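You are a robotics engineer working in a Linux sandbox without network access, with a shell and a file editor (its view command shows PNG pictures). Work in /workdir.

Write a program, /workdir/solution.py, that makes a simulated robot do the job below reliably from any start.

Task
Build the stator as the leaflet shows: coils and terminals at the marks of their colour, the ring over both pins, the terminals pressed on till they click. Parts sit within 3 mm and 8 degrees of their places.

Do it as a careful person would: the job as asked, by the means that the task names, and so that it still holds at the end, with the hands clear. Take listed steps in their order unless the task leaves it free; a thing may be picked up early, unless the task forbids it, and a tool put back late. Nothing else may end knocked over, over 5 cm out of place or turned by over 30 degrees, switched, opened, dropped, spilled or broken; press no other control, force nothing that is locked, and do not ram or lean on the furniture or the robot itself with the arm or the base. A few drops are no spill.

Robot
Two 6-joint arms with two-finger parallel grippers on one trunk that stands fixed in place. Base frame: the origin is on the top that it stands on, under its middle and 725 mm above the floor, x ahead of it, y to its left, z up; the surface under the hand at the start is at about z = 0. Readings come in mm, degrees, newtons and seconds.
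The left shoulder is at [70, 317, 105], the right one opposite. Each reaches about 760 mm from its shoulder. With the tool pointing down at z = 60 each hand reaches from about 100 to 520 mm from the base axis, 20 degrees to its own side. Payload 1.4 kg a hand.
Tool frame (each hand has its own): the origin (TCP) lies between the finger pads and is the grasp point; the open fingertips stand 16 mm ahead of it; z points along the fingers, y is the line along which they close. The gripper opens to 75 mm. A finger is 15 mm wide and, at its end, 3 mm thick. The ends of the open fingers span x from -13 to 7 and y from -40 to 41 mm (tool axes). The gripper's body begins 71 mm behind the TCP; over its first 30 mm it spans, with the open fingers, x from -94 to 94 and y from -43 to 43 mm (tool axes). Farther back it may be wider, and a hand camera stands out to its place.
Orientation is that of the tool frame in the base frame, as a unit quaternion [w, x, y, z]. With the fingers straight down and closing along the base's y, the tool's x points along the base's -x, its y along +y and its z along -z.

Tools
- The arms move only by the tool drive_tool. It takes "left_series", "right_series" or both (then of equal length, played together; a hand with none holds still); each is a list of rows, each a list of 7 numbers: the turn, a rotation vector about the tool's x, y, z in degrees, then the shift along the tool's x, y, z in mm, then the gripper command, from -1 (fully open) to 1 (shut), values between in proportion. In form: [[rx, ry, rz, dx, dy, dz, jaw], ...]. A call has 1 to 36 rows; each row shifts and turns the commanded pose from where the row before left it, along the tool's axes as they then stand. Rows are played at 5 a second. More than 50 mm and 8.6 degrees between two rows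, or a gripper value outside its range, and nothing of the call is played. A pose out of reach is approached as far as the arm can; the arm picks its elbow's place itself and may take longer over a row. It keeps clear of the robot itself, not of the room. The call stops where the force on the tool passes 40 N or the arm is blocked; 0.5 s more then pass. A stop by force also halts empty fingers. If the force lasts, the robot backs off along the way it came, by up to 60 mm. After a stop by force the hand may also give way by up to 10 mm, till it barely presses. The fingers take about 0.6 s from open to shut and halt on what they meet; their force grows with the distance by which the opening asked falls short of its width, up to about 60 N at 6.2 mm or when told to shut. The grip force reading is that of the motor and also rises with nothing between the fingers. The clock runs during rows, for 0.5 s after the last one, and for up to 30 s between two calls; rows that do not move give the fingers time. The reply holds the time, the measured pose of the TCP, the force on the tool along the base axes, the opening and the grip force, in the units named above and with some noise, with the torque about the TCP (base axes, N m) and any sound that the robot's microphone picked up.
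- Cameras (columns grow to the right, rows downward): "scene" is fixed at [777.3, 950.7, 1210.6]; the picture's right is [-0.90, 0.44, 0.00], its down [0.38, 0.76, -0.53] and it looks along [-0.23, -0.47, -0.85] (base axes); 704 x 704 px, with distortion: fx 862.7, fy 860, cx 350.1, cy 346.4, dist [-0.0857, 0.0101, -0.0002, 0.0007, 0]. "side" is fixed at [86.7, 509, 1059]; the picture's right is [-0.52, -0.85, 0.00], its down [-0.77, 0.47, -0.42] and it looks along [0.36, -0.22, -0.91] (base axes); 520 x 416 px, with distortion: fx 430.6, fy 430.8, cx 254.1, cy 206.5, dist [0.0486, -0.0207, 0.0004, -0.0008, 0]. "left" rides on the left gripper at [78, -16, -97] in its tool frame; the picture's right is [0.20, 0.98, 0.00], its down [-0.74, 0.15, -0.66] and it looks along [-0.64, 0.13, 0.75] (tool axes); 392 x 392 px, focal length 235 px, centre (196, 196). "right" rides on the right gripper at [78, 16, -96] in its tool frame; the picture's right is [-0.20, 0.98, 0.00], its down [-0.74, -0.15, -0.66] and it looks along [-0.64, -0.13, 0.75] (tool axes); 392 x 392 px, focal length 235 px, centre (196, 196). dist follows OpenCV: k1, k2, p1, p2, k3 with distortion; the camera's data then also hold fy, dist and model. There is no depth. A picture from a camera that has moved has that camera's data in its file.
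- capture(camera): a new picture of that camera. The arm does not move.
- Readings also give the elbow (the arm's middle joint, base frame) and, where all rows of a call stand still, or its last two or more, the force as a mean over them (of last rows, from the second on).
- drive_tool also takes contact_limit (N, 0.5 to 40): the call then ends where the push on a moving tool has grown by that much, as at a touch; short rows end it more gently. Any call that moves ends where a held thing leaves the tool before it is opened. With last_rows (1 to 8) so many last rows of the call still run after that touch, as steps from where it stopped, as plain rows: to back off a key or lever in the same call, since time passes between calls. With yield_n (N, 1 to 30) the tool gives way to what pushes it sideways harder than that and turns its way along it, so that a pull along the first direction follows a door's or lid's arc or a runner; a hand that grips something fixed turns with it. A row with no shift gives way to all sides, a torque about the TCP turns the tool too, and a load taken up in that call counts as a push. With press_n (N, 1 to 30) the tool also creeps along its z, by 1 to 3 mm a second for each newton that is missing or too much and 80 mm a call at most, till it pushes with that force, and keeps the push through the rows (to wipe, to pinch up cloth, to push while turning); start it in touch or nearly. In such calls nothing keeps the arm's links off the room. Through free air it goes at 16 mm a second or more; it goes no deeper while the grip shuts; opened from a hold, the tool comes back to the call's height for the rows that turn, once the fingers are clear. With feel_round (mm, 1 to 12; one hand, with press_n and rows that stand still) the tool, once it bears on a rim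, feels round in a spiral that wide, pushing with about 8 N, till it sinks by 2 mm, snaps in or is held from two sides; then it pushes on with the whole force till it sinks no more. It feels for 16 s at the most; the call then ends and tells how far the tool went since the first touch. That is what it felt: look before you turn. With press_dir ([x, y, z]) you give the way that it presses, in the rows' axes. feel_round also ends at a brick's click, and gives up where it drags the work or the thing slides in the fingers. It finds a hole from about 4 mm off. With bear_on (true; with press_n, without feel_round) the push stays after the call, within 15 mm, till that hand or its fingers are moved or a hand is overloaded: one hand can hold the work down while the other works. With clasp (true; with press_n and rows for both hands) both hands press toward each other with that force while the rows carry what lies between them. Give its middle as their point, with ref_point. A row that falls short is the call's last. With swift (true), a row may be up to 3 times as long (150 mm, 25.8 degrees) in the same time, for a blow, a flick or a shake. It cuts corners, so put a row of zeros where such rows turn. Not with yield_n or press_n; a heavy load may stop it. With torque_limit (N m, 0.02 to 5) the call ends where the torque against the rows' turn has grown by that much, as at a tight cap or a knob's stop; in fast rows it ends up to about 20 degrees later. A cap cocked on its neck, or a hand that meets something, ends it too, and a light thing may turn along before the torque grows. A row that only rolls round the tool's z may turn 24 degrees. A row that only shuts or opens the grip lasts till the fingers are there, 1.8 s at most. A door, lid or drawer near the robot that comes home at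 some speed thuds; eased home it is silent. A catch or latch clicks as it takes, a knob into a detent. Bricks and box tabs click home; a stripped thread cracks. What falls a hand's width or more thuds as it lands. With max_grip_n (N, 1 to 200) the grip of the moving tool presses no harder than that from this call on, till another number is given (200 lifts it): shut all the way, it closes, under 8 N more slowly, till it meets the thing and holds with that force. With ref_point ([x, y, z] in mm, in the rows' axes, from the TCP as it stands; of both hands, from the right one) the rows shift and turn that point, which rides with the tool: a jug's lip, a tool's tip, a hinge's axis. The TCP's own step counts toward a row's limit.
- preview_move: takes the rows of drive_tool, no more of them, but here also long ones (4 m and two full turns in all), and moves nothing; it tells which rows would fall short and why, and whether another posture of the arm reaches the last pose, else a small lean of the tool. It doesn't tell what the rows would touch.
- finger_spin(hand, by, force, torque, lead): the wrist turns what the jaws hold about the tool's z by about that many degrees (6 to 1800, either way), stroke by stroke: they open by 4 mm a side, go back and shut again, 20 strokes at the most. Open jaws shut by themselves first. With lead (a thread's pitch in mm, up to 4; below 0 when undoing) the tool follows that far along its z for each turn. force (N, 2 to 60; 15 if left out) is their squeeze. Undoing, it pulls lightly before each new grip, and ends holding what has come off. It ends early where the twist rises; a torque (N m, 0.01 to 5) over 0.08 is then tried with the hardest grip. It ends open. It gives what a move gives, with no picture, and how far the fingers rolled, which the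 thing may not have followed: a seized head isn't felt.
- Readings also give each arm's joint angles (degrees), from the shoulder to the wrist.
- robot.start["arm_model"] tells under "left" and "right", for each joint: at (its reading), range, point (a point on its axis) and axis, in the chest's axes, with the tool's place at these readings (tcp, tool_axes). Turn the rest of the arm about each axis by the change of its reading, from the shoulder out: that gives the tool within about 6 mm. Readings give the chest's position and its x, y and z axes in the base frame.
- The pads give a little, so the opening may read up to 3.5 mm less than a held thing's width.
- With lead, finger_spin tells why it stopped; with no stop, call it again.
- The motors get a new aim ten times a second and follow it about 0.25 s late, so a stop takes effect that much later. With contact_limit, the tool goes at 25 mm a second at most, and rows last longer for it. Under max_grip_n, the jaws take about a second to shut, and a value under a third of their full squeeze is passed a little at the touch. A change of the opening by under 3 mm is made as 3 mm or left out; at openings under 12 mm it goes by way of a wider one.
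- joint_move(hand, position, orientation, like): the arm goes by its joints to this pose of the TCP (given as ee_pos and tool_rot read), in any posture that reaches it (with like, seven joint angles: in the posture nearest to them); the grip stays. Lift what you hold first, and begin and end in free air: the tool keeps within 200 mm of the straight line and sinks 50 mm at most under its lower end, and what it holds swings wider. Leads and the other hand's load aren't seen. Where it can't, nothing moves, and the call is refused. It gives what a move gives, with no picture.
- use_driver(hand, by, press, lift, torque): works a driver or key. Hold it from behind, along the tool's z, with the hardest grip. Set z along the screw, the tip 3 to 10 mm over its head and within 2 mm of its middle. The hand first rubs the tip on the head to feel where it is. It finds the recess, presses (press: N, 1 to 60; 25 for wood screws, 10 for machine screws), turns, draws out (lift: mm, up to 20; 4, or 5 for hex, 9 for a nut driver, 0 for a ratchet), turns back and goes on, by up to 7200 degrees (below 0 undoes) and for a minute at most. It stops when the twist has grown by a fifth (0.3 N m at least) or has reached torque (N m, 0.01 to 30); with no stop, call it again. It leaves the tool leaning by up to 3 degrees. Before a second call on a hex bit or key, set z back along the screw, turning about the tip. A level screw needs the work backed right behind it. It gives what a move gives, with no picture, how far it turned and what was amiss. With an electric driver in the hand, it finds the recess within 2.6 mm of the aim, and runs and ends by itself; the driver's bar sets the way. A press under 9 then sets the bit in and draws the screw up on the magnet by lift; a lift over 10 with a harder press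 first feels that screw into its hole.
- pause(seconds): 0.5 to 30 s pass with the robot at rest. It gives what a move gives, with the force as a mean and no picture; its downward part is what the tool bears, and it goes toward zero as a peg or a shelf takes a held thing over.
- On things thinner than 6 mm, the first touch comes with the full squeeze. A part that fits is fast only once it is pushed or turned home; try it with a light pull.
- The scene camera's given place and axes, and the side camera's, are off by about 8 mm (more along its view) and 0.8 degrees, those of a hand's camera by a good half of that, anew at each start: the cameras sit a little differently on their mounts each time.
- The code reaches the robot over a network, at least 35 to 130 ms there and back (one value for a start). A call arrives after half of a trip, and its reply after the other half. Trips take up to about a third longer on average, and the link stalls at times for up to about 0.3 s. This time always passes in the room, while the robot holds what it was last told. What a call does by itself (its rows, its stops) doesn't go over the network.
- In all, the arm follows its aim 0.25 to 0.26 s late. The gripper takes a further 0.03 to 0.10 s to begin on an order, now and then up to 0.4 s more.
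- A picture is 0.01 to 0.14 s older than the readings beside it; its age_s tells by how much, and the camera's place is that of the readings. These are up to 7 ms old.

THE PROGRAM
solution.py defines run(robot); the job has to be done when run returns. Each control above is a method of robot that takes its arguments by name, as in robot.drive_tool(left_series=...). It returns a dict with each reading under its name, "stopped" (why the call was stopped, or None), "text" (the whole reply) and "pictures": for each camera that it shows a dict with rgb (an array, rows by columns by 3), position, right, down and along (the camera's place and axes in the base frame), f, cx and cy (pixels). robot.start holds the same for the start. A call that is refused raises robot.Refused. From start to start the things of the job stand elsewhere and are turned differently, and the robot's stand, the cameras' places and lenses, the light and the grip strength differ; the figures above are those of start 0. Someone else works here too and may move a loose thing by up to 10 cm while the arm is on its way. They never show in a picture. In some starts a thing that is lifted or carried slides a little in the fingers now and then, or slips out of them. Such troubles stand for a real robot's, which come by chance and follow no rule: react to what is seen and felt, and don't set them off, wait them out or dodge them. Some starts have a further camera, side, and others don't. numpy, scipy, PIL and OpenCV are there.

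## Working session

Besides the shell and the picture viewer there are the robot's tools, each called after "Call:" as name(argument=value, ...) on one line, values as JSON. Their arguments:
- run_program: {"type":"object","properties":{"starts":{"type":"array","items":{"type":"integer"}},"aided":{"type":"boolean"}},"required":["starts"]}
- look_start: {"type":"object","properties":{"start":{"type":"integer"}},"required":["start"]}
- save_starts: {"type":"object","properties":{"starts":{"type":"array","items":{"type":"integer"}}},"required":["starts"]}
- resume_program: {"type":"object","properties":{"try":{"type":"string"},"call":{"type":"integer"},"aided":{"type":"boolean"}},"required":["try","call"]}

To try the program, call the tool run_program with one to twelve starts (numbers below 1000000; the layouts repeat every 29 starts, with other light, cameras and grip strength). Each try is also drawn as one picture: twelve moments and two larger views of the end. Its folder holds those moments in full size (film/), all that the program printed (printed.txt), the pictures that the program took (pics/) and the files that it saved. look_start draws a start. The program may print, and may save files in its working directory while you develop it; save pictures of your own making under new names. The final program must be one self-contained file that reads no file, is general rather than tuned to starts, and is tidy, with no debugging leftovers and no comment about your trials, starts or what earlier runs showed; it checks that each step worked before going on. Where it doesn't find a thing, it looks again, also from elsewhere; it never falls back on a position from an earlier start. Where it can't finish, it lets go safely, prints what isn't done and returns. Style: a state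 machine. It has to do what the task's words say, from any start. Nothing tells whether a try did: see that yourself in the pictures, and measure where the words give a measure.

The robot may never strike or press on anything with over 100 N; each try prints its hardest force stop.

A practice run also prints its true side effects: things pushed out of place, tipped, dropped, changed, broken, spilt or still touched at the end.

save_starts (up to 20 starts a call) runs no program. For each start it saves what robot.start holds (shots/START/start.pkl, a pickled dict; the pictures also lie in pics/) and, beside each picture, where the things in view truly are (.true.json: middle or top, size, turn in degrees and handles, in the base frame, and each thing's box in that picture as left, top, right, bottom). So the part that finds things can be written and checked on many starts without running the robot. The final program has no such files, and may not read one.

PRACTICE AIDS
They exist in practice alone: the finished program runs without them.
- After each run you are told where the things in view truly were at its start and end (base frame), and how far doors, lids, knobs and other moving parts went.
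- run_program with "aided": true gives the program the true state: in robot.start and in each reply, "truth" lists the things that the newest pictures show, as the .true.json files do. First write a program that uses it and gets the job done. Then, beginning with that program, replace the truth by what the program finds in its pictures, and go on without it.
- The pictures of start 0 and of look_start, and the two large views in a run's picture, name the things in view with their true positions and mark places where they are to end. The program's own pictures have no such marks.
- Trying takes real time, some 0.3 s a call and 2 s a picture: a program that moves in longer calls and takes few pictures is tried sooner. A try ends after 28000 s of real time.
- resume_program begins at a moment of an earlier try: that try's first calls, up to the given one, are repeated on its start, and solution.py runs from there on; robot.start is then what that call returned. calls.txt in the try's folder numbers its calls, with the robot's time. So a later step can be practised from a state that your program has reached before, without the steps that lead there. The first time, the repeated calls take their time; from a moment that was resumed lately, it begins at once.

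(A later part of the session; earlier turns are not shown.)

```bash
cd /workdir; cat src/k_job.py
```

```text
# ---------------------------------------------------------------------------------------------- the job

# The leaflet's order: kind, colour and number of the parts.
STEPS = [("coil", RED, 4), ("coil", YELLOW, 4), ("coil", BLUE, 4), ("ring", RED, 1),
         ("terminal", YELLOW, 1), ("terminal", RED, 1), ("terminal", BLUE, 1)]

# How much effort may pass without one more part in place: a fetch or a trouble counts 1, a search 4.
PATIENCE = 60


class Job:
    """The state machine. Each state is a method that returns the next one, and a failed one leads to recover."""

    def __init__(self, robot):
        self.robot = robot
        self.world = World()
        self.arms = [Arm(robot, side) for side in ("left", "right")]
        self.arm = self.worker = None
        self.cameras, self.views = {}, []
        self.places = {}
        self.part = self.move = None
        self.promise = np.ones(self.world.cells.shape[:2])
        self.most_placed = self.effort = self.searches = self.pushes = 0
        self.calibrated = self.coils_checked = False
        self.state = self.fold_arms

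    def run(self):
        """Goes from state to state until there is none."""
        while self.state:
            note("STATE", self.state.__name__)
            try:
                self.state = self.state()
            except Exception as trouble:
                note("TRACE", __import__("traceback").format_exc()) if not isinstance(trouble, Trouble) else None
                print(f"Trouble in {self.state.__name__}: {trouble}")
                self.state = self.after_trouble()

    def after_trouble(self):
        """The state that follows a failed one."""
        if self.state in (self.give_up, self.park):
            return self.park if self.state == self.give_up else None
        self.effort += 1 if self.calibrated else 12
        if self.effort > PATIENCE + 4:
            return self.give_up
        return self.recover if self.calibrated else self.fold_arms

    # ------------------------------------------------------------------ getting to know the bench

    def fold_arms(self):
        for arm in self.arms:
            arm.drive([np.array([arm.aim[0], *FOLDS[0], 0, arm.aim[5]])])
        return self.find_bench

    def fixed_view(self, name, pose=None, bodies=()):
        return View(self.robot.capture(camera=name)["pictures"][name], pose, bodies)

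    def find_bench(self):
        """Finds the housing roughly, gives the work to the nearer arm and swings the other away."""
        world = self.world
        views = {name: self.fixed_view(name) for name in ("scene", "side") if name in self.robot.start["pictures"]}
        found = {name: find_housing(view) for name, view in views.items()}
        score, world.housing = max(found.values(), key=lambda item: item[0])
        for swing, arm in itertools.product((0, -40, 40, -80), self.arms):
            if score < 4:
                arm.drive([np.array([swing * np.sign(arm.base[1]), *FOLDS[0], 0, 0])] * 2)
                score, world.housing = max((score, world.housing), find_housing(arm.look()), key=lambda item: item[0])
        note("housing", score, [item[0] for item in found.values()], world.housing[:3, 3])
        self.cameras = {name: (views[name], pose if norm(pose[:3, 3] - world.housing[:3, 3]) < 60 else None)
                        for name, (_, pose) in found.items()}
        self.arm, idle = sorted(self.arms, key=lambda arm: norm(arm.base - world.housing[:3, 3]))
        idle.drive([np.array([50 * np.sign(idle.base[1]), *FOLDS[0], 0, 0])])
        world.stand, world.idle_arm = self.arm.base, idle_blocks(idle)
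        self.worker, self.views, self.arm.sightings = Worker(self.arm, world), [], []
        return self.overview

    def overview(self):
        """Looks at the housing from high up, and finds the leaflet beyond it."""
        world, worker, arm = self.world, self.worker, self.arm
        middle, outward = world.housing[:3, 3], bearing(world.housing[:3, 3] - arm.base)
        for point, distance in ((middle, 320), *((middle + polar(150, outward + side, 60), 420) for side in (40, -40))):
            with suppress(Trouble):
                self.views.append(worker.look_at(point, distance))
                housing = worker.see_housing(self.views[-1])
                if housing is not None:
                    worker.learn(self.views[-1], housing)
        if not arm.sightings:
            raise Trouble("the housing isn't found")
        for view, housing in self.cameras.values():
            if housing is not None:
                view.pose = shift(world.housing[:3, 3] - housing[:3, 3]) @ view.pose
        fixed = [view for view, housing in self.cameras.values() if housing is not None]
        world.leaflet = find_leaflet([arm.placed(view) for view in self.views] + fixed, world.housing)
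        note("leaflet", world.leaflet[:3, 3], bearing(world.leaflet[:3, 0]))
        return self.calibrate

    def calibrate(self):
        """Looks at the housing in many postures, to learn where the readings lead, and where fingers and pins are."""
        world, worker, arm = self.world, self.worker, self.arm
        views, pins = [], np.zeros(2)
        distances, widths = (240, 240, 200, 200, 170, 170, 170, 200, 170), (20, 55, 32, 10, 70)
        for distance, width in zip(distances, itertools.cycle(widths)):
            arm.open_to(width)
            joints, sides = worker.viewpoints(apply(world.housing, RIM * Z), distance)
            joints = joints[sides[:, 2] > 0.6]
            if not len(joints):
                continue
            known = np.array([sighting[0] for sighting in arm.sightings] + [arm.aim])
            novelty = norm((joints[:, None] - known) * [1, 1, 1, 1, 1.5, 0.7], axis=-1).min(1)
            with suppress(Trouble):
                worker.travel(joints[(novelty - norm(joints - arm.aim, axis=1) / 8).argmax()])
            views.append(worker.look())
            housing = worker.see_housing(views[-1])
            if housing is not None:
                shots = [(views[-1].among([(housing_shape(), housing)]), pins_shape())]
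                pins += [fit_pose(shots, housing @ turn(yaw * Z), [0.3] * 6, (2,))[1] for yaw in (0, 180)]
                worker.learn(views[-1], housing)
        if pins[1] > pins[0]:
            world.housing = world.housing @ turn(180 * Z)
            arm.sightings = [(joints, seen @ turn(180 * Z)) for joints, seen in arm.sightings]
        arm.calibrate_fingers(views)
        note("calibrated", len(arm.sightings), pins, arm.errors, difference(arm.eye, arm.mount), world.housing[:3, 3])
        for view in self.views + views:
            world.observe(arm.placed(view))
        self.views, self.calibrated = [], True
        return self.survey

    def wanting(self, kind, colour, placed=False):
        """How many parts of a sort aren't yet known, or aren't yet placed."""
        needed = next((step[2] for step in STEPS if step[:2] == (kind, colour)), 0)
        return needed - sum((part.kind, part.colour) == (kind, colour) and (part.placed if placed else part.known)
                            for part in self.world.parts)

    def wanted(self):
        """The loose parts for which there is still a place; any other is a false or stale sighting."""
        return [part for part in self.world.parts if not part.placed and self.wanting(part.kind, part.colour, True) > 0]

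    def all_known(self):
        return all(self.wanting(kind, colour) <= 0 for kind, colour, _ in STEPS)

    def near(self, place, radius):
        return np.exp(-(norm(self.world.cells[..., :2] - place[:2], axis=-1) / radius) ** 2)

    def hints(self):
        """For each cell of the bench, how likely a missing part is: near where one was lost, or at a coloured speck."""
        world = self.world
        hints = 0.02 * self.near(world.housing[:3, 3], 500)
        for name, (first, _) in self.cameras.items():
            view = self.fixed_view(name, first.pose, world.bodies() + [(labels_shape(), world.housing)])
            tints = view.likeness[..., :3].sum(-1) * view.uncovered()
            specks = tints * (cv2.dilate(cv2.blur(tints, (41, 41)), np.ones((41, 41))) < 0.4)
            specks, green = (sample(image, view.project(world.cells + 15 * Z)) for image in
                             (cv2.GaussianBlur(specks, (0, 0), 3), cv2.blur(view.likeness[..., TABLE], (5, 5))))
            hints += specks * cv2.erode(cv2.dilate(np.uint8(green > 0.6), np.ones((25, 25))), np.ones((27, 27)))
        hints = hints * self.promise + sum(0.1 * self.near(place, 110) for place in world.lost)
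        reachable = ramp(norm(world.cells - self.arm.base, axis=-1), 950, 600)
        return hints * reachable * ramp(norm(world.cells - world.housing[:3, 3], axis=-1), 800, 500)

    def survey(self):
        """Looks wherever the top hasn't been seen well lately, until all parts are known."""
        world = self.world
        hints, fresh = self.hints(), 1
        for _ in range(14):
            if self.all_known():
                break
            doubts = sum(0.2 * self.near(part.place, 30) for part in world.parts if not part.known)
            merit = cv2.GaussianBlur((hints + doubts) * fresh * ramp(world.detail, 0.9, 0.6), (0, 0), 7)
            point = world.cells.reshape(-1, 3)[merit.argmax()]
            fresh *= 1 - 0.9 * self.near(point, 110)
            self.promise *= 1 - 0.5 * self.near(point, 110)
            with suppress(Trouble):
                world.observe(self.worker.look_at(point, 230, self.worker.some_side(self.searches // 2)))
            note("survey", point, len(world.parts), sum(part.sure for part in world.parts))
        if self.all_known():
            world.parts = [part for part in world.parts if part.known]
        world.lost = []
        return self.choose

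    def search(self):
        """Starts the survey anew, because a part isn't where it was."""
        self.world.parts = [part for part in self.world.parts if part.sure or part.failures < 2]
        self.world.detail[:] = 0
        self.effort, self.searches = self.effort + 4, self.searches + 1
        return self.survey

    # ------------------------------------------------------------------ fetching

    def free_places(self, kind, colour):
        """Where a part of this sort may go, as poses in the housing's frame."""
        if kind == "coil":
            taken = [self.slot_of(place) for part, place in self.places.items() if part.placed and part.kind == "coil"]
            slots = [slot for slot in range(12) if slot_colour(slot) == colour and slot not in taken]
            return np.array([slot_pose(slot) for slot in slots])
        ring = shift(COIL_TOP * Z)
        return ring[None] if kind == "ring" else ring @ post_pose(colour) @ spin(2, np.arange(0, 360, 15.0))

    @staticmethod
    def slot_of(place):
        return round(bearing(place[:3, 3]) / 30) % 12

    def release_poses(self, part):
        """A coil is let go a little above its place, since the fingers have no room lower down."""
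        return raised(self.world.housing, 4 * (part.kind == "coil")) @ self.free_places(part.kind, part.colour)

    def choose(self):
        """Picks the next part in the leaflet's order, the handiest of its sort."""
        world = self.world
        placed = [part for part in world.parts if part.placed]
        world.parts = placed + self.wanted()
        if len(placed) > self.most_placed:
            self.most_placed, self.effort, self.searches = len(placed), 0, 0
        if self.effort > PATIENCE:
            return self.give_up
        if self.all_known():
            world.lost = []
        for kind, colour, _ in STEPS:
            if kind != "coil" and not self.coils_checked:
                return self.check_coils
            if self.wanting(kind, colour, placed=True) > 0:
                parts = [part for part in world.loose(kind, colour) if part.sure or part.failures < 2]
                if not parts or world.lost:
                    return self.search
                moves = [plan_move(world, self.arm, part, self.release_poses(part), detours=False) for part in parts]
                costs = [(move.cost if move else 20) + 10 * part.failures + 50 * (not part.sure)
                         for move, part in zip(moves, parts)]
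                self.part = parts[np.argmin(costs)]
                return self.fetch
        return self.check_all

    def fetch(self):
        """Brings the hand over the chosen part, unless a near look shows it to be at its place already."""
        worker, part = self.worker, self.part
        self.move, self.effort = None, self.effort + 1
        if part.detail < 1 or not part.sure:
            sort = str(part)
            worker.look_closely(part)
            if str(part) != sort:
                return self.choose
        for place in self.free_places(part.kind, part.colour):
            if part not in self.places and self.is_over(part, self.world.housing @ place):
                self.places[part], self.pushes = place, 0
                return self.check_seat
        self.move = worker.hover(part, self.release_poses(part))
        return self.pick_up if self.move else self.make_room

    def make_room(self):
        """Rakes a part that can't be gripped to a handier place, or takes a neighbour out of the way."""
        worker, stuck = self.worker, self.part
        loose = [part for part in self.wanted() if part.sure and part is not stuck]
        neighbours = sorted((part for part in loose if part.gap_to(stuck) < 35), key=stuck.gap_to)
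        if (stuck.failures % 2 == 0 or not neighbours) and worker.drag(stuck):
            return self.choose
        for self.part in neighbours:
            self.move = worker.hover(self.part, self.release_poses(self.part), direct=False)
            if self.move:
                return self.pick_up
            if worker.drag(self.part):
                return self.choose
        self.part = stuck
        raise Trouble(f"there is no way to take the {stuck}")

    def pick_up(self):
        """Takes the part, to fit it or to set it down elsewhere."""
        part = self.part
        self.worker.take(part, self.move)
        if self.move.goal is None:
            return self.set_down
        self.places[part] = self.free_places(part.kind, part.colour)[self.move.goal]
        self.pushes = 0
        return {"coil": self.insert_coil, "ring": self.lay_ring, "terminal": self.fit_terminal}[part.kind]

    def set_down(self):
        """Sets the held part down on the bench, to take it again with a better grasp."""
        worker, arm, part, move = self.worker, self.arm, self.part, self.move
        worker.travel_to(raised(move.pose, HOVER) @ inverse(worker.in_hand))
        worker.check_hold(worker.look())
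        worker.carry(raised(move.pose, 9), contact_limit=12)
        worker.touch_down(move.pose @ inverse(worker.in_hand), 5)
        worker.let_go(move.grasp.width + SPARE)
        part.failed_grasps = part.failed_grasps[-1:]
        arm.grip(move.grasp.width + SPARE + 16)
        worker.inspect(worker.look(), part)
        return self.choose

    # ------------------------------------------------------------------ fitting

    def aim(self):
        """Measures the held part and the housing in one picture. Returns the part's place as this posture has it."""
        worker = self.worker
        view = worker.look()
        worker.check_hold(view)
        housing = worker.see_housing(view, (4, 4, 4, 1, 1, 1))
        if housing is None:
            raise Trouble("the housing can't be made out")
        note("housing", difference(housing, self.world.housing))
        place = housing @ self.places[self.part]
        if self.part.kind == "terminal":
            ring = next(part for part in self.world.parts if part.kind == "ring")
            place = worker.see_ring(view, ring, housing) @ shift(-COIL_TOP * Z) @ self.places[self.part]
            place = place @ turn(bearing((inverse(place) @ self.part.pose)[:3, 0]) * Z)
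        hand = raised(place, 5) @ inverse(worker.in_hand)
        if angle_between(hand[:3, 2], -Z) > 24 or not slack(self.arm.joints_for(hand)) > 0:
            raise Trouble(f"the {self.part} has turned in the fingers")
        return place

    def bring_over(self, height):
        """Carries the held part to that height over its place. Returns the place."""
        worker = self.worker
        worker.travel_to(raised(self.world.housing @ self.places[self.part], height) @ inverse(worker.in_hand))
        return self.aim()

    def line_up(self, place, height):
        """Holds the part just over its place, as exactly as picture and joints allow. Returns the place."""
        self.worker.settle(raised(place, height + 1) @ inverse(self.worker.in_hand), 2)
        place = self.aim()
        if norm(self.offset(place)[:2]) > 0.9 or norm(self.offset(place)[3:]) * self.part.shape.radius > 50:
            self.worker.settle(raised(place, height) @ inverse(self.worker.in_hand))
        note("lined up", self.offset(place))
        return place

    def offset(self, place):
        """How far the held part lies from a place by the readings, in that place's axes."""
        return difference(inverse(place) @ self.arm.pose @ self.worker.in_hand, np.eye(4))

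    def touch(self, place, down, enough):
        """Lowers the held part to the height down, leaning on it if it stops over enough. Returns its height."""
        self.worker.carry(raised(place, down), mm=4, contact_limit=8)
        note("in", self.offset(place))
        if self.offset(place)[2] > enough:
            self.worker.press(5, 6)
            note("leant", self.offset(place))
        return self.offset(place)[2]

    def slide_in(self, place, clear, down, enough):
        """Lowers the held part from the height clear to down; if it stops over enough, it feels for the way in."""
        for attempt in range(4):
            place = self.line_up(place, clear)
            if self.touch(place, down, enough) > enough:
                self.worker.press(8, 2, feel_round=3 + attempt)
                note("felt", self.offset(place))
            if self.offset(place)[2] < enough:
                return
            self.worker.lift(clear + 4 - self.offset(place)[2])
        raise Trouble(f"the {self.part} doesn't go in")

    def insert_coil(self):
        """Lowers the coil between its neighbours a little farther out, where the gap is wider, then into its slot."""
        worker, slot = self.worker, self.slot_of(self.places[self.part])
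        place = self.bring_over(72)
        if any(part.placed and abs(wrap(30 * (self.slot_of(other) - slot))) == 30
               for part, other in self.places.items()):
            worker.settle(place @ shift([4, 0, 56]) @ inverse(worker.in_hand), 1.3)
            if worker.carry(place @ shift([4, 0, 42]), mm=4, contact_limit=10) and self.offset(place)[2] > 47:
                raise Trouble(f"the {self.part} meets its neighbour")
        self.slide_in(place, 34, 4, 16)
        worker.let_go(self.move.grasp.width + 5)
        return self.check_seat

    def lay_ring(self):
        """Lowers the ring over both pins."""
        self.slide_in(self.bring_over(34), 18, -3, 6)
        self.worker.let_go(self.move.grasp.width + 8)
        return self.check_seat

    def fit_terminal(self):
        """Lowers the terminal onto its post and presses till it clicks. One that stops high has met the post's top."""
        worker, arm = self.worker, self.arm
        clicks, place = arm.clicks, self.bring_over(36)
        for attempt in range(5):
            place = self.line_up(place, 16)
            height, stopped = self.touch(place, -1, 4), None
            if attempt and height > 4 and arm.clicks == clicks:
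                worker.press(8, 2, feel_round=2 + attempt)
                note("felt", self.offset(place))
            for force in (15, 25, 30):
                if arm.clicks == clicks and self.offset(place)[2] < (8 if force == 15 else 4):
                    stopped = worker.press(force, 8)
                    note("pressed", self.offset(place), arm.clicks - clicks)
            self.part.clicked = arm.clicks > clicks
            if self.part.clicked or stopped and abs(height) < 2 and norm(self.offset(place)[:2]) < 3:
                worker.let_go(self.move.grasp.width + 8)
                return self.check_seat
            if not attempt and height > 4:
                worker.correct_range(SOCKET_DEPTH - height)
            worker.lift(20 - self.offset(place)[2])
        raise Trouble(f"the {self.part} doesn't go on")

    # ------------------------------------------------------------------ checking

    def measure(self, views, part):
        """The part as views show it at or over its place, or None. It takes two sides to tell its height well."""
        place, views = self.world.housing @ self.places[part], [view.among(self.world.bodies(part)) for view in views]
        sigma = (2, 2, 5, 2, 2, 2) if part.kind == "ring" else (0.5, 0.5, 5, 2, 2, 2)
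        lifts = (0, 4, 9, 16, 24, 30) if part.kind == "coil" else (0, 4, 9, 14)
        fits = [refined(view, replace(part, pose=raised(place, lift)), sigma, (3, 2, 1.5), 15) for view in views
                for lift in lifts]
        fits += [seek_ring(view, place) for view in views if part.kind == "ring"]
        best = max(fits, key=lambda fit: fit.quality, default=None)
        if best and len(views) > 1:
            best.pose = fit_pose([(view, part.shape) for view in views], best.pose, (2, 2, 8, 2, 2, 2),
                                 (4, 3, 2, 1.5))[0]
        note("MEASURE", part, best and difference(inverse(place) @ best.pose, np.eye(4)), [round(fit.quality) for fit in fits])
        return best if best and best.quality else None

    def housing_views(self, *views):
        """The views that show the housing, placed by it."""
        found = [(view, self.worker.see_housing(view, (4, 4, 4, 1, 1, 1))) for view in views]
        return [view.moved(self.world.housing @ inverse(housing)) for view, housing in found if housing is not None]

    def side_views(self):
        """Two views of the housing, from its left and from its right."""
        middle = apply(self.world.housing, COIL_TOP * Z)
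        sides = [polar(0.57, bearing(middle - self.arm.base) + angle, 0.82) for angle in (-90, 90)]
        return self.housing_views(*(self.worker.look_at(middle, 180, side) for side in sides))

    @staticmethod
    def is_over(part, place, height=None):
        """Whether a part stands in line with a place, and below that height or else one that a push makes up for."""
        offset = difference(inverse(place) @ part.pose, np.eye(4))
        upright = angle_between(part.pose[:3, 2], place[:3, 2]) < 7 and (part.kind == "terminal" or abs(offset[5]) < 6)
        return upright and norm(offset[:2]) < 2.5 and offset[2] < (height or (26 if part.kind == "coil" else 10))

    def check_seat(self):
        """Looks whether the part that was let go sits in its place, from two sides if it doesn't seem so."""
        part = self.part
        place = self.world.housing @ self.places[part]
        part.pose, part.placed, part.detail = place, False, 0.0
        found = self.measure(self.housing_views(self.worker.look()), part)
        if not (part.clicked or found and self.is_over(found, place, 3)):
            found = self.measure(self.side_views(), part)
        seated = found and self.is_over(found, place, 3 + self.pushes)
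        if part.clicked or seated and (part.kind != "terminal" or self.pushes > 1):
            part.placed = part.sure = True
            return self.choose
        if found is None:
            self.world.lose(part)
            return self.search
        part.pose = found.pose
        if self.is_over(part, place) and self.pushes < 3:
            return self.push_home
        part.failures += 1
        return self.choose

    def push_home(self):
        """Presses on a part that stands in line with its place, but too high."""
        worker, part = self.worker, self.part
        self.pushes += 1
        clicks = self.arm.clicks
        point = {"coil": [1, 0, 25.5], "terminal": [0, 0, 14], "ring": polar(54, -75, RING_TOP - COIL_TOP)}[part.kind]
        worker.push_down(apply(part.pose, point), 30 if part.kind == "terminal" else 12)
        part.clicked = part.clicked or self.arm.clicks > clicks
        return self.check_seat

    def check_parts(self, parts):
        """Measures placed parts once more. Returns the next state if one isn't home; no part is doubted thrice."""
        views = self.side_views()
        for part in parts:
            found = self.measure(views, part)
            if part.doubts < 2 and not (found and self.is_over(found, part.pose, 3)):
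                self.part, self.pushes, part.doubts, part.clicked = part, 0, part.doubts + 1, False
                return self.check_seat
        return None

    def check_coils(self):
        state = self.check_parts([part for part in self.world.parts if part.placed])
        self.coils_checked = state is None
        return state or self.choose

    def check_all(self):
        state = self.check_parts([part for part in self.world.parts if part.placed and part.kind != "coil"])
        if state is None:
            print("The stator is built.")
        return state or self.park

    # ------------------------------------------------------------------ trouble and the end

    def recover(self):
        """Lifts the hand clear, and sets aside what it holds."""
        worker, arm, part = self.worker, self.arm, self.part
        if part and not part.placed:
            part.detail, part.failures = 0.0, part.failures + 1
            part.failed_grasps += (self.move.grasp,) if self.move else ()
        if arm.pose[2, 3] < 150:
            worker.lift(45)
        lost = part in self.places and part not in self.world.parts
        if lost and norm(apply(inverse(self.world.housing), part.place)[:2]) < 80:
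            self.world.parts.append(part)
            return self.check_seat
        if not worker.held:
            return self.choose
        worker.check_hold(worker.look())
        self.move = plan_rest(self.world, arm, part, replace(self.move.grasp, pose=inverse(worker.in_hand)))
        return self.set_down if self.move else self.give_up

    def give_up(self):
        """Says what isn't done, and sets down what the hand still holds."""
        missing = [(self.wanting(kind, colour, placed=True), Part(kind, colour, None)) for kind, colour, _ in STEPS]
        undone = [f"{count} x {part} not in place" for count, part in missing if count > 0]
        print("Not done:", "; ".join(undone) or "the last look doesn't show all parts to be home")
        worker, arm = self.worker, self.arm
        if worker and worker.held:
            worker.lift(-3 - flying_height(arm, arm.aim, arm.span, worker.load), contact_limit=5)
            worker.let_go(arm.width + 10)
        return self.park

    def park(self):
        """Folds the arm, clear of the work."""
        if self.worker:
            self.worker.travel(np.array([self.arm.aim[0], *FOLDS[0], 0, 0]))
        return None


def run(robot):
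    Job(robot).run()
```

```bash
cd /workdir; cat src/f_arm.py; cat src/j_worker.py
```

```text
# ---------------------------------------------------------------------------------------------- the arm

# What makes the camera lie elsewhere than it is read: six joint offsets, six joint sags per N m, the camera's seat
# as a shift and a turn, and the stand's tilt.
USUAL_ERRORS = np.r_[0, 0, 0, 0, 0, 0, 0, 0.05, 0.09, 0.45, 0.7, 0, 0, 0, 0, 0, 0, 0, 0, -0.75]
ERROR_SPREAD = np.r_[0.3, 2, 2, 2, 2, 2, 0.01, 0.05, 0.07, 0.3, 0.3, 0.01, 5, 5, 5, 0.4, 0.4, 0.4, 0.25, 0.4]
BARRED = "a posture is barred"


class Arm:
    """One arm with its camera. It is driven by joint angles as the motors read them, and learns where these lead."""

    def __init__(self, robot, side):
        self.robot, self.side = robot, side
        self.base = np.array([60, 300.0 if side == "left" else -300.0, 105])
        self.reply = robot.start
        self.aim = self.joints
        self.jaw = -1.0
        self.mount = inverse(tool_pose(self.base, self.joints)) @ stated_pose(robot.start["pictures"][side])
        self.eye = self.mount
        self.errors = USUAL_ERRORS
        self.sightings, self.barred = [], []
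        self.clicks = 0
        self.adrift = False

    def read(self, name):
        return np.array(self.reply[f"{self.side}_{name}"], float)

    @property
    def joints(self):
        pose = shift(self.read("ee_pos"))
        pose[:3, :3] = Rotation.from_quat(np.roll(self.read("tool_rot"), -1)).as_matrix()
        return solve_joints(self.base, pose)

    @property
    def width(self):
        return float(self.read("width"))

    @property
    def span(self):
        """The opening for which the fingers need room in the rows to come."""
        return max(self.width, 37.6 * (1 - self.jaw))

    @property
    def pose(self):
        return self.hand_pose(self.joints)

    def camera_pose(self, joints, errors=None, torques=None):
        errors = self.errors if errors is None else errors
        torques = gravity_torques(self.base, joints) if torques is None else torques
        true = joints + errors[:6] + errors[6:12] * torques
        return self.tilt(errors) @ tool_pose(self.base, true) @ nudge(self.mount, errors[12:18])

    def tilt(self, errors):
        return shift(self.base) @ turn([*errors[18:20], 0]) @ shift(-self.base)

    def hand_pose(self, joints):
        return self.camera_pose(joints) @ inverse(self.eye)

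    def joints_for(self, poses):
        cameras = inverse(self.tilt(self.errors)) @ poses @ self.eye
        true = solve_joints(self.base, cameras @ inverse(nudge(self.mount, self.errors[12:18])))
        return true - self.errors[:6] - self.errors[6:12] * gravity_torques(self.base, true - self.errors[:6])

    def look(self):
        picture = self.robot.capture(camera=self.side)["pictures"][self.side]
        view = View(picture)
        view.joints, view.width = solve_joints(self.base, view.pose @ inverse(self.mount)), self.width
        return self.placed(view)

    def placed(self, view):
        """A view of this arm's camera, placed by what is known now."""
        view.pose = self.camera_pose(view.joints)
        view.hand = view.pose @ inverse(self.eye)
        view.bodies = [(finger_shape(round(view.width)), view.hand), (gripper_shape(), view.hand)]
        return view

    def calibrate(self, housing):
        """Fits the errors and the level housing's pose to the sightings: joints, and housing in the camera's frame."""
        joints, seen = map(np.array, zip(*self.sightings))
        torques = gravity_torques(self.base, joints)
        rim = shift(RIM * Z)

        def moved(values):
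            return nudge(housing, np.array([*values[20:22], 0, 0, 0, values[22]]))

        def misses(values):
            gaps = inverse(moved(values) @ rim) @ self.camera_pose(joints, values[:20], torques) @ seen @ rim
            turns = Rotation.from_matrix(gaps[:, :3, :3]).as_rotvec(degrees=True)
            return np.r_[gaps[:, :3, 3].ravel() / 0.5, turns.ravel() / 0.25,
                         (values[:20] - USUAL_ERRORS) / ERROR_SPREAD]

        guess = np.r_[self.errors, 0, 0, 0]
        values = least_squares(misses, guess, loss="soft_l1", f_scale=2, x_scale="jac", max_nfev=30).x
        self.errors = values[:20]
        return moved(values)

    def calibrate_fingers(self, views):
        """Finds the fingers in the camera's pictures."""
        shots = [(view.among([]), finger_shape(round(view.width, 1))) for view in views]
        span = np.arange(-14, 14.1, 1.5)
        offsets = grid(span, span, span[::2]).reshape(-1, 3) @ self.mount[:3, :3].T
        scores = 0
        for view, shape in shots:
            view.pose, view.bodies = self.mount, [(gripper_shape(), shift(14 * Z))]
            points, _, normals, materials, _ = visible_edges(view, shape, np.eye(4))
            outline = np.flatnonzero((materials == NOTHING).any(1))[::4]
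            outward = (normals * np.where(materials[:, :1] == DARK, 1, -1))[outline]
            light = cv2.GaussianBlur(np.log(view.rgb.max(-1) + 20), (0, 0), 2)
            slope = sample(np.dstack(np.gradient(light)[::-1]), view.project(points[outline] + offsets[:, None]))
            scores = scores + np.clip((slope * outward).sum(-1), -0.03, 0.08).mean(1)
        guess = shift(offsets[scores.argmax()])
        fingers = fit_pose(shots, guess, [5, 5, 5, 0.4, 0.4, 0.4], (4, 3, 2, 1.5), np.eye(4))[0]
        self.eye = inverse(fingers) @ self.mount

    def drive(self, path, mm=40, **options):
        """Plays a path of joint angles, in rows of at most mm. Returns why it stopped early, or None."""
        aims = [self.aim]
        for goal in path:
            line = tool_pose(self.base, np.linspace(aims[-1], goal, 9))
            steps = np.array([difference(b, a) for a, b in zip(line, line[1:])])
            count = int(8 * max(norm(steps[:, :3], axis=1).max() / mm, norm(steps[:, 3:], axis=1).max() / 8.2)) + 1
            aims += list(np.linspace(aims[-1], goal, count + 1)[1:])
        for first in range(0, len(aims) - 1, 36):
            stopped = self.play(np.array(aims[first:first + 37]), options)
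            if stopped:
                return stopped
        return None

    def play(self, aims, options):
        """Plays one call's rows from the first aim on, unless the robot would keep its arm from one of them."""
        poses = tool_pose(self.base, aims)
        rows = [[*rotation_vector(move).tolist(), *move[:3, 3].tolist(), self.jaw]
                for move in inverse(poses[:-1]) @ poses[1:]]
        series = {f"{self.side}_series": rows}
        preview = self.robot.preview_move(**series)["text"] if np.ptp(aims, axis=0).max() > 3 else ""
        short = re.search(r"fall short: row (\d+)", preview)
        if short:
            self.bar(aims[int(short[1])])
            return BARRED
        self.reply = self.robot.drive_tool(**series, **options)
        lines = self.reply["text"].splitlines()
        self.clicks += any("snap" in line or "click" in line for line in lines if line.startswith("heard"))
        stopped = self.reply["stopped"] or next((line for line in lines if "out of reach" in line), None)
        self.aim = aims[-1]
        if stopped or "press_n" in options:
            self.aim, self.adrift = self.joints, True
        if stopped and "row's line" in stopped:
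            line = np.linspace(aims[:-1], aims[1:], 20).reshape(-1, 6)
            self.aim = line[norm(tool_pose(self.base, line)[:, :3, 3] - self.read("ee_pos"), axis=1).argmin()]
        return stopped

    def bar(self, joints):
        """Keeps plans away from a posture for a while."""
        self.barred = [joints, *(other for other in self.barred[:15] if norm(other - joints) > 1)]

    def anchor(self):
        """Rows go on from the robot's own aim. Where that isn't known exactly, a move to the spot sets it anew."""
        if self.adrift:
            pose = tool_pose(self.base, self.aim)
            orientation = np.roll(Rotation.from_matrix(pose[:3, :3]).as_quat(), 1)
            with suppress(self.robot.Refused):
                self.reply = self.robot.joint_move(hand=self.side, position=pose[:3, 3].tolist(),
                                                   orientation=orientation.tolist(),
                                                   like=self.read("joint angles").tolist())
                self.adrift = False

    def open_to(self, width):
        """Sets the opening for the rows to come."""
        self.jaw = float(np.clip(1 - width / 37.6, -1, 1))

    def grip(self, width):
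        self.open_to(width)
        self.drive([self.aim] * 4)


def shaken(joints, rows=8):
    """A path that trembles about joint angles less and less, which frees the joints from their friction."""
    return [joints + np.array([1, 1, -1, 1, -1, 1]) * (1 - row / rows) * (-1) ** row for row in range(rows + 1)]
# ---------------------------------------------------------------------------------------------- moving and looking

WRISTS = np.array([turn(-lean * Y) @ turn(tilt * X) @ turn(roll * Z) @ FLIP for lean in range(-30, 61, 15)
                   for tilt in range(-40, 41, 20) for roll in range(-105, 106, 30)])
SIGHT = np.array([0, -0.28, 0.96])

# How far a part may lie from where it is thought to be in the fingers: shifts and turns in the tool's axes.
HOLD_SPREADS = {"coil": (2, 0.7, 2, 1.5, 6, 1.5), "terminal": (2, 0.7, 0.4, 0.7, 1.5, 0.7), "ring": (4, 2, 3, 3, 6, 4)}


class Trouble(Exception):
    """A step didn't work."""


class Worker:
    """An arm at the bench: it travels, looks, and takes and lets go of parts."""

    def __init__(self, arm, world):
        self.arm, self.world = arm, world
        self.held = None
        self.in_hand, self.hold_quality = np.eye(4), 0.0
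        self.chance = np.random.default_rng(0)

    @property
    def load(self):
        return None if self.held is None else apply(self.in_hand, self.held.shape.edges[::12, 0])

    def drive(self, path, **options):
        """Plays a path and minds the held part. Returns why it stopped early, or None."""
        stopped = self.arm.drive(path, **options)
        note("STOPPED", stopped[:110], self.arm.read("ft_force")) if stopped else None
        if self.held and (self.arm.width < 8 or "left the tool" in (stopped or "")):
            part, self.held = self.held, None
            part.pose = self.arm.pose @ self.in_hand
            self.world.lose(part)
            raise Trouble(f"the {part} has slipped out")
        return stopped

    def travel(self, goal):
        """Goes to a posture by a clear way."""
        arm, obstacles = self.arm, Obstacles(self.world, self.held)
        if not slack(goal) > -1:
            raise Trouble("a pose is out of reach")
        arm.anchor()
        for leeway, count in ((1, 0), (1, 56), (4, 56), (8, 112)):
            swerves = self.chance.normal(0, [25, 6, 6, 10, 10, 25], (count, 6))
            path = plan_path(arm, obstacles, goal, arm.span, self.load, leeway, swerves)
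            stopped = self.drive(path + [goal]) if path else BARRED
            if not stopped:
                return
            if stopped != BARRED:
                raise Trouble("the arm was stopped on its way")
        arm.bar(goal)
        raise Trouble("there is no clear way")

    def within_reach(self, pose):
        """The hand's pose, leaned about the foot of what it holds as little as keeps the joints off their stops."""
        points = apply(pose, front_points(self.arm.span, self.load) if self.held is None else self.load)
        foot, axis = np.r_[points.mean(0)[:2], points[:, 2].min()], polar(1, bearing(pose[:3, 3] - self.arm.base) + 90)
        poses = np.array([shift(foot) @ turn(lean * axis) @ shift(-foot) @ pose
                          for lean in sorted(range(-15, 16), key=abs)])
        return poses[np.minimum(slack(self.arm.joints_for(poses)), 1.5).argmax()]

    def travel_to(self, pose):
        self.travel(self.arm.joints_for(self.within_reach(pose)))

    def look(self):
        view = self.arm.look()
        if self.held:
            self.held.pose = view.hand @ self.in_hand
        return view

    def viewpoints(self, point, distance):
        """The clear postures in which the camera sees a point from that far, and for each the side that it is on."""
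        arm, obstacles = self.arm, Obstacles(self.world, self.held)
        hands = shift(point) @ turn(bearing(point - arm.base) * Z) @ WRISTS @ shift(-apply(arm.eye, distance * SIGHT))
        joints, towards = arm.joints_for(hands), (hands @ arm.eye)[:, :3, 3] - point
        high = flying_height(arm, joints, arm.span, self.load) > CRUISE
        keep = high & (slack(joints) > 3) & (towards[:, 2] > 0.3 * distance)
        if keep.any():
            sight_line = apply(arm.eye, np.linspace(20, distance - 70, 12)[:, None] * SIGHT)
            keep[keep] = ((travel_depths(arm, obstacles, joints[keep], arm.span, self.load).max(-1) < 0)
                          & (obstacles.depth(hands[keep], sight_line, 2) < 0))
        return joints[keep], towards[keep] / distance

    def look_at(self, point, distance, side=Z):
        """Takes a picture of a point, or of the nearest that can be, from about that far and from about that side."""
        if not self.held:
            self.arm.open_to(70)
        options, handy = [], self.arm.base * [1, 1, 0] + polar(320, bearing(point - self.arm.base), point[2])
        for target in np.linspace(point, handy, 7):
            for factor in (0.75, 1, 1.25, 1.55, 1.9) * (not options):
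                for joints, towards in zip(*self.viewpoints(target, factor * distance)):
                    askew = (8 if side is Z else 25) * (1 - towards @ side)
                    cost = norm(joints - self.arm.aim) / 80 + askew + 4 * abs(np.log(factor))
                    options.append((joints, cost + self.chance.uniform(0, 0.6)))
        if not options:
            raise Trouble("the camera can't get there")
        self.travel(min(options, key=lambda option: option[1])[0])
        return self.look()

    def some_side(self, attempt):
        """The side from which to look: from above, but every other time aslant, since a face may glare or be hidden."""
        return polar(0.5, self.chance.uniform(0, 360), 0.87) if attempt % 2 else Z

    def see_housing(self, view, sigma=(8, 8, 8, 2, 2, 2), reaches=(5, 3, 2, 1.5)):
        """The housing's pose by a view, or None."""
        view = view.among([(part.shape, part.pose) for part in self.world.parts])
        guess = self.world.housing
        for search in (False, True):
            if search:
                pose = find_housing(view, guess[:2, 3] - 170, guess[:2, 3] + 170)[1]
                guess = pose @ turn(180 * Z) if pose[:3, 0] @ guess[:3, 0] < 0 else pose
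                sigma, reaches = (15, 15, 15, 4, 4, 4), (7, 5, 3, 2, 1.5)
            pose, share, length = fit_pose([(view, housing_shape())], guess, sigma, reaches)
            if share > 0.3 and length > 150 and colour_agreement(view, housing_shape(), pose) > 0.4:
                return pose
        return None

    def see_ring(self, view, ring, housing):
        """The pose of the ring on the housing by a view; it has some play on its pins."""
        view = view.among([(part.shape, part.pose) for part in self.world.parts if part.kind == "terminal"])
        place = housing @ shift(COIL_TOP * Z)
        found = refined(view, replace(ring, pose=place), (1, 1, 1, 0.5, 0.5, 1), (3, 2, 1.5))
        other = seek_ring(view, place)
        note("ring", found.quality, other.quality, difference(other.pose, place))
        if other.sure and other.quality > 1.3 * found.quality and norm(other.place[:2] - place[:2, 3]) > 2.5:
            ring.pose, ring.placed, ring.detail = self.world.housing @ inverse(housing) @ other.pose, False, 0.0
            raise Trouble("the ring has left its place")
        return found.pose if found.sure else place

    def learn(self, view, housing):
        """Takes a sighting of the housing into the arm's calibration."""
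        self.arm.sightings.append((view.joints, inverse(view.pose) @ housing))
        self.world.housing = self.arm.calibrate(self.world.housing)
        self.arm.placed(view)

    def line(self, pose, mm=12, shake=False, **options):
        """Moves the hand straight to a pose. Returns why it stopped early, or None."""
        arm, pose = self.arm, self.within_reach(pose)
        start = arm.hand_pose(arm.aim)
        count = int(norm(pose[:3, 3] - start[:3, 3]) / mm) + 1
        path = list(arm.joints_for(np.array([between(start, pose, (row + 1) / count) for row in range(count)])))
        if not slack(np.array(path)).min() > -2:
            raise Trouble("a pose is out of reach")
        return self.drive(path[:-1] + shaken(path[-1]) if shake else path, **options)

    def lift(self, height, **options):
        """Moves the hand straight up or down, as far as the arm allows."""
        arm = self.arm
        steps = np.linspace(0, height, int(abs(height) / 8) + 2)[1:]
        path = arm.joints_for(np.array([raised(arm.hand_pose(arm.aim), step) for step in steps]))
        self.drive(list(itertools.takewhile(lambda joints: slack(joints) > -1, path)) or [arm.aim], **options)

    def settle(self, pose, tolerance=0.9):
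        """Brings the hand to a pose in free air, as closely as the joints' friction allows."""
        arm, pose = self.arm, self.within_reach(pose)
        for _ in range(3):
            if self.line(pose, shake=True):
                raise Trouble("the hand was stopped")
            arm.aim, arm.adrift = arm.aim + 0.8 * (arm.joints - arm.aim), True
            note("  settle", difference(arm.pose, pose))
            if norm(difference(arm.pose, pose)[:3] * [1, 1, 0.5]) < tolerance:
                break

    def lower(self, pose):
        """Lowers the hand to a pose, and makes up for what it falls short."""
        aim = pose
        for _ in range(3):
            stopped = self.line(aim, 6, contact_limit=10)
            gap = difference(pose, self.arm.pose)[:3]
            note("  lower", -gap, self.arm.read("ft_force"))
            if stopped and gap[2] < -4.5:
                raise Trouble("something is under the fingers")
            if stopped or norm(gap * [0.6, 0.6, 1]) < 1.1:
                break
            aim = shift(gap) @ aim

    def inspect(self, view, part):
        self.world.observe(view, part)
        if part not in self.world.parts:
            raise Trouble(f"the {part} isn't where it was")

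    def look_closely(self, part):
        self.inspect(self.look_at(part.place, 125 + 1.5 * part.shape.radius, self.some_side(part.failures)), part)

    def hover(self, part, goals, direct=True):
        """Brings the open hand over a part until the plan for it stands. Returns the move, or None if there is none."""
        arm, kind, move = self.arm, part.kind, None
        for attempt in range(6):
            move = plan_move(self.world, arm, part, goals, direct, favourite=move and move.grasp)
            if move is None:
                return None
            gap = difference(raised(move.hand, HOVER), arm.hand_pose(arm.aim))
            note("take", part, part.place, part.pose[2, :3], bearing(part.pose[:3, 0]), part.quality, part.evidence, "grasp", grasps_of(part.kind).index(move.grasp), move.goal, move.cost, gap)
            if attempt and norm(gap[:3]) < 12 and norm(gap[3:]) < 14:
                return move
            arm.open_to(move.grasp.width + SPARE + 16)
            self.travel_to(raised(move.hand, HOVER))
            self.inspect(self.look(), part)
            if part.kind != kind:
                break
        raise Trouble(f"the {part} can't be made out")

    def take(self, part, move):
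        """Grips a part from the hover and lifts it."""
        arm, grasp = self.arm, move.grasp
        arm.open_to(move.opening)
        self.settle(raised(move.hand, 18), 2.5)
        self.lower(move.hand)
        arm.grip(0)
        note("shut", arm.width, arm.read("grasp_force"), arm.read("ft_force"))
        if not -4.5 < arm.width - grasp.width < 2.5:
            self.let_go(move.opening)
            raise Trouble(f"the {part} isn't gripped")
        gap = apply(inverse(arm.pose), move.hand[:3, 3]) * [1, 0, 1]
        self.held, self.in_hand, self.hold_quality = part, shift(gap) @ inverse(grasp.pose), 0.0
        self.lift(HOVER + 8)
        self.check_hold(self.look())
        note("in hand", difference(self.in_hand, inverse(grasp.pose)))

    def check_hold(self, view):
        """Measures how the held part lies in the hand; it may have slid, or swung about the fingertips."""
        part, own = self.held, view.moved(inverse(view.hand))

        def fitted(pose, spread=1.0, reaches=(6, 4, 2.5, 1.5)):
            return refined(own, replace(part, pose=pose), spread * np.array(HOLD_SPREADS[part.kind]), reaches, 10)

        def outline(pose):
            return own.project(apply(pose, part.shape.corners))

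        found = max(fitted(self.in_hand, reaches=(3, 2, 1.5)), fitted(self.in_hand), key=lambda fit: fit.quality)
        turned = right_way_round(own, found, found)
        if turned.pose[:3, 2] @ found.pose[:3, 2] < 0:
            self.in_hand, part.evidence, found = turned.pose, turned.evidence, fitted(turned.pose)
            note("FLIPPED", part.evidence)
        slides = [turn(angle * Y) for angle in (15, -15, 32, -32)] + [shift(5 * way) for way in (Z, X, -X)]
        slides += [turn(angle * Z) for angle in (4, -4, 8, -8) if part.kind == "ring"]
        for slide in slides:
            other = fitted(shift(10 * Z) @ slide @ shift(-10 * Z) @ self.in_hand, 1.5)
            moved = norm(outline(other.pose) - outline(self.in_hand), axis=1).mean() > 2.5
            if moved and other.quality > max(1.3 * found.quality + 10, 0.55 * self.hold_quality):
                found = other
        note("hold", found.quality, difference(found.pose, self.in_hand), self.arm.width)
        if found.quality:
            self.in_hand, self.hold_quality = found.pose, max(self.hold_quality, found.quality)
        part.pose = view.hand @ self.in_hand

    def correct_range(self, rise):
        """Shifts the held part along the camera's line of sight, when a touch tells that it is higher than thought."""
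        ray = self.in_hand[:3, 3] - self.arm.eye[:3, 3]
        self.in_hand = shift(ray * np.clip(rise, -6, 6) / (self.arm.pose[2, :3] @ ray)) @ self.in_hand

    def touch_down(self, pose, beyond):
        """Lowers the hand until it touches, at about that pose. A stop well above it may be the joints' friction."""
        for limit in (5, 8, 12):
            stopped = self.line(raised(pose, -beyond), 3, contact_limit=limit)
            note("  down", bool(stopped), difference(self.arm.pose, pose))
            if not stopped or self.arm.pose[2, 3] < pose[2, 3] + 3:
                break

    def drag(self, part):
        """Rakes a part away from where it can't be gripped. Returns whether there was a way to."""
        arm = self.arm
        for attempt in range(2):
            plan = plan_drag(self.world, arm, part)
            if plan is None:
                return False
            arm.open_to(0)
            hand, stroke = plan
            note("drag", part, part.place, stroke, hand[:3, 3], arm.joints_for(hand))
            self.travel_to(raised(hand, HOVER))
            if not attempt:
                self.inspect(self.look(), part)
        self.settle(raised(hand, 22), 2.5)
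        self.lower(hand)
        count = int(norm(stroke) / 30) + 1
        for _ in range(count):
            step = stroke / count + (hand - arm.pose)[2, 3] * Z
            if self.line(shift(step) @ arm.hand_pose(arm.aim), 5, contact_limit=20):
                break
            note("  raked", difference(arm.pose, hand), arm.read("ft_force"))
        self.line(shift(-4 * stroke / norm(stroke) + 4 * Z) @ arm.hand_pose(arm.aim))
        self.lift(HOVER)
        part.pose, part.detail = shift(stroke) @ part.pose, 0.0
        self.world.observe(self.look_at(part.place - stroke / 4, 170 + part.shape.radius), part)
        return True

    def push_down(self, point, force):
        """Presses on a point with the nearly shut fingertips."""
        arm, obstacles = self.arm, Obstacles(self.world)
        hands = shift(point) @ spin(2, np.arange(0, 360, 15.0)) @ FLIP @ shift([-0.6, 0, -16])
        joints = np.nan_to_num(arm.joints_for(hands))
        depths = np.maximum(arm_depth(arm, obstacles, joints, 7, 1), self_depth(arm, joints) + 10).clip(-10)
        hand = hands[(depths + norm(joints - arm.aim, axis=1) / 50 + 100 * (slack(joints) < 4)).argmin()]
        arm.open_to(7)
        self.travel_to(raised(hand, 30))
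        self.settle(raised(hand, 12))
        self.touch_down(hand, -1)
        self.press(force, 12)
        note("pushed", difference(arm.pose, hand), arm.clicks)
        self.lift(HOVER + 8)

    def carry(self, pose, **options):
        """Moves the held part straight to a pose."""
        return self.line(pose @ inverse(self.in_hand), **options)

    def press(self, force, rows, **options):
        """Presses straight down for that many rows, and eases off. Returns why it stopped early, or None."""
        arm = self.arm
        down = (-arm.pose[2, :3]).tolist()
        stopped = self.drive([arm.aim] * rows, press_n=force, press_dir=down, **options)
        note("  bearing", arm.pose[2, 3], arm.read("ft_force"))
        if force > 5:
            self.drive([arm.aim] * 10, press_n=1, press_dir=down)
            note("  eased", arm.pose[2, 3], arm.read("ft_force"))
        return stopped

    def let_go(self, width):
        """Opens the fingers and lifts them clear."""
        arm = self.arm
        if self.held:
            self.held.pose, self.held = arm.pose @ self.in_hand, None
        arm.grip(width)
        note("  opened", arm.pose[2, 3], arm.read("ft_force"))
        self.lift(HOVER)
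        note("  lifted", arm.pose[2, 3])
```

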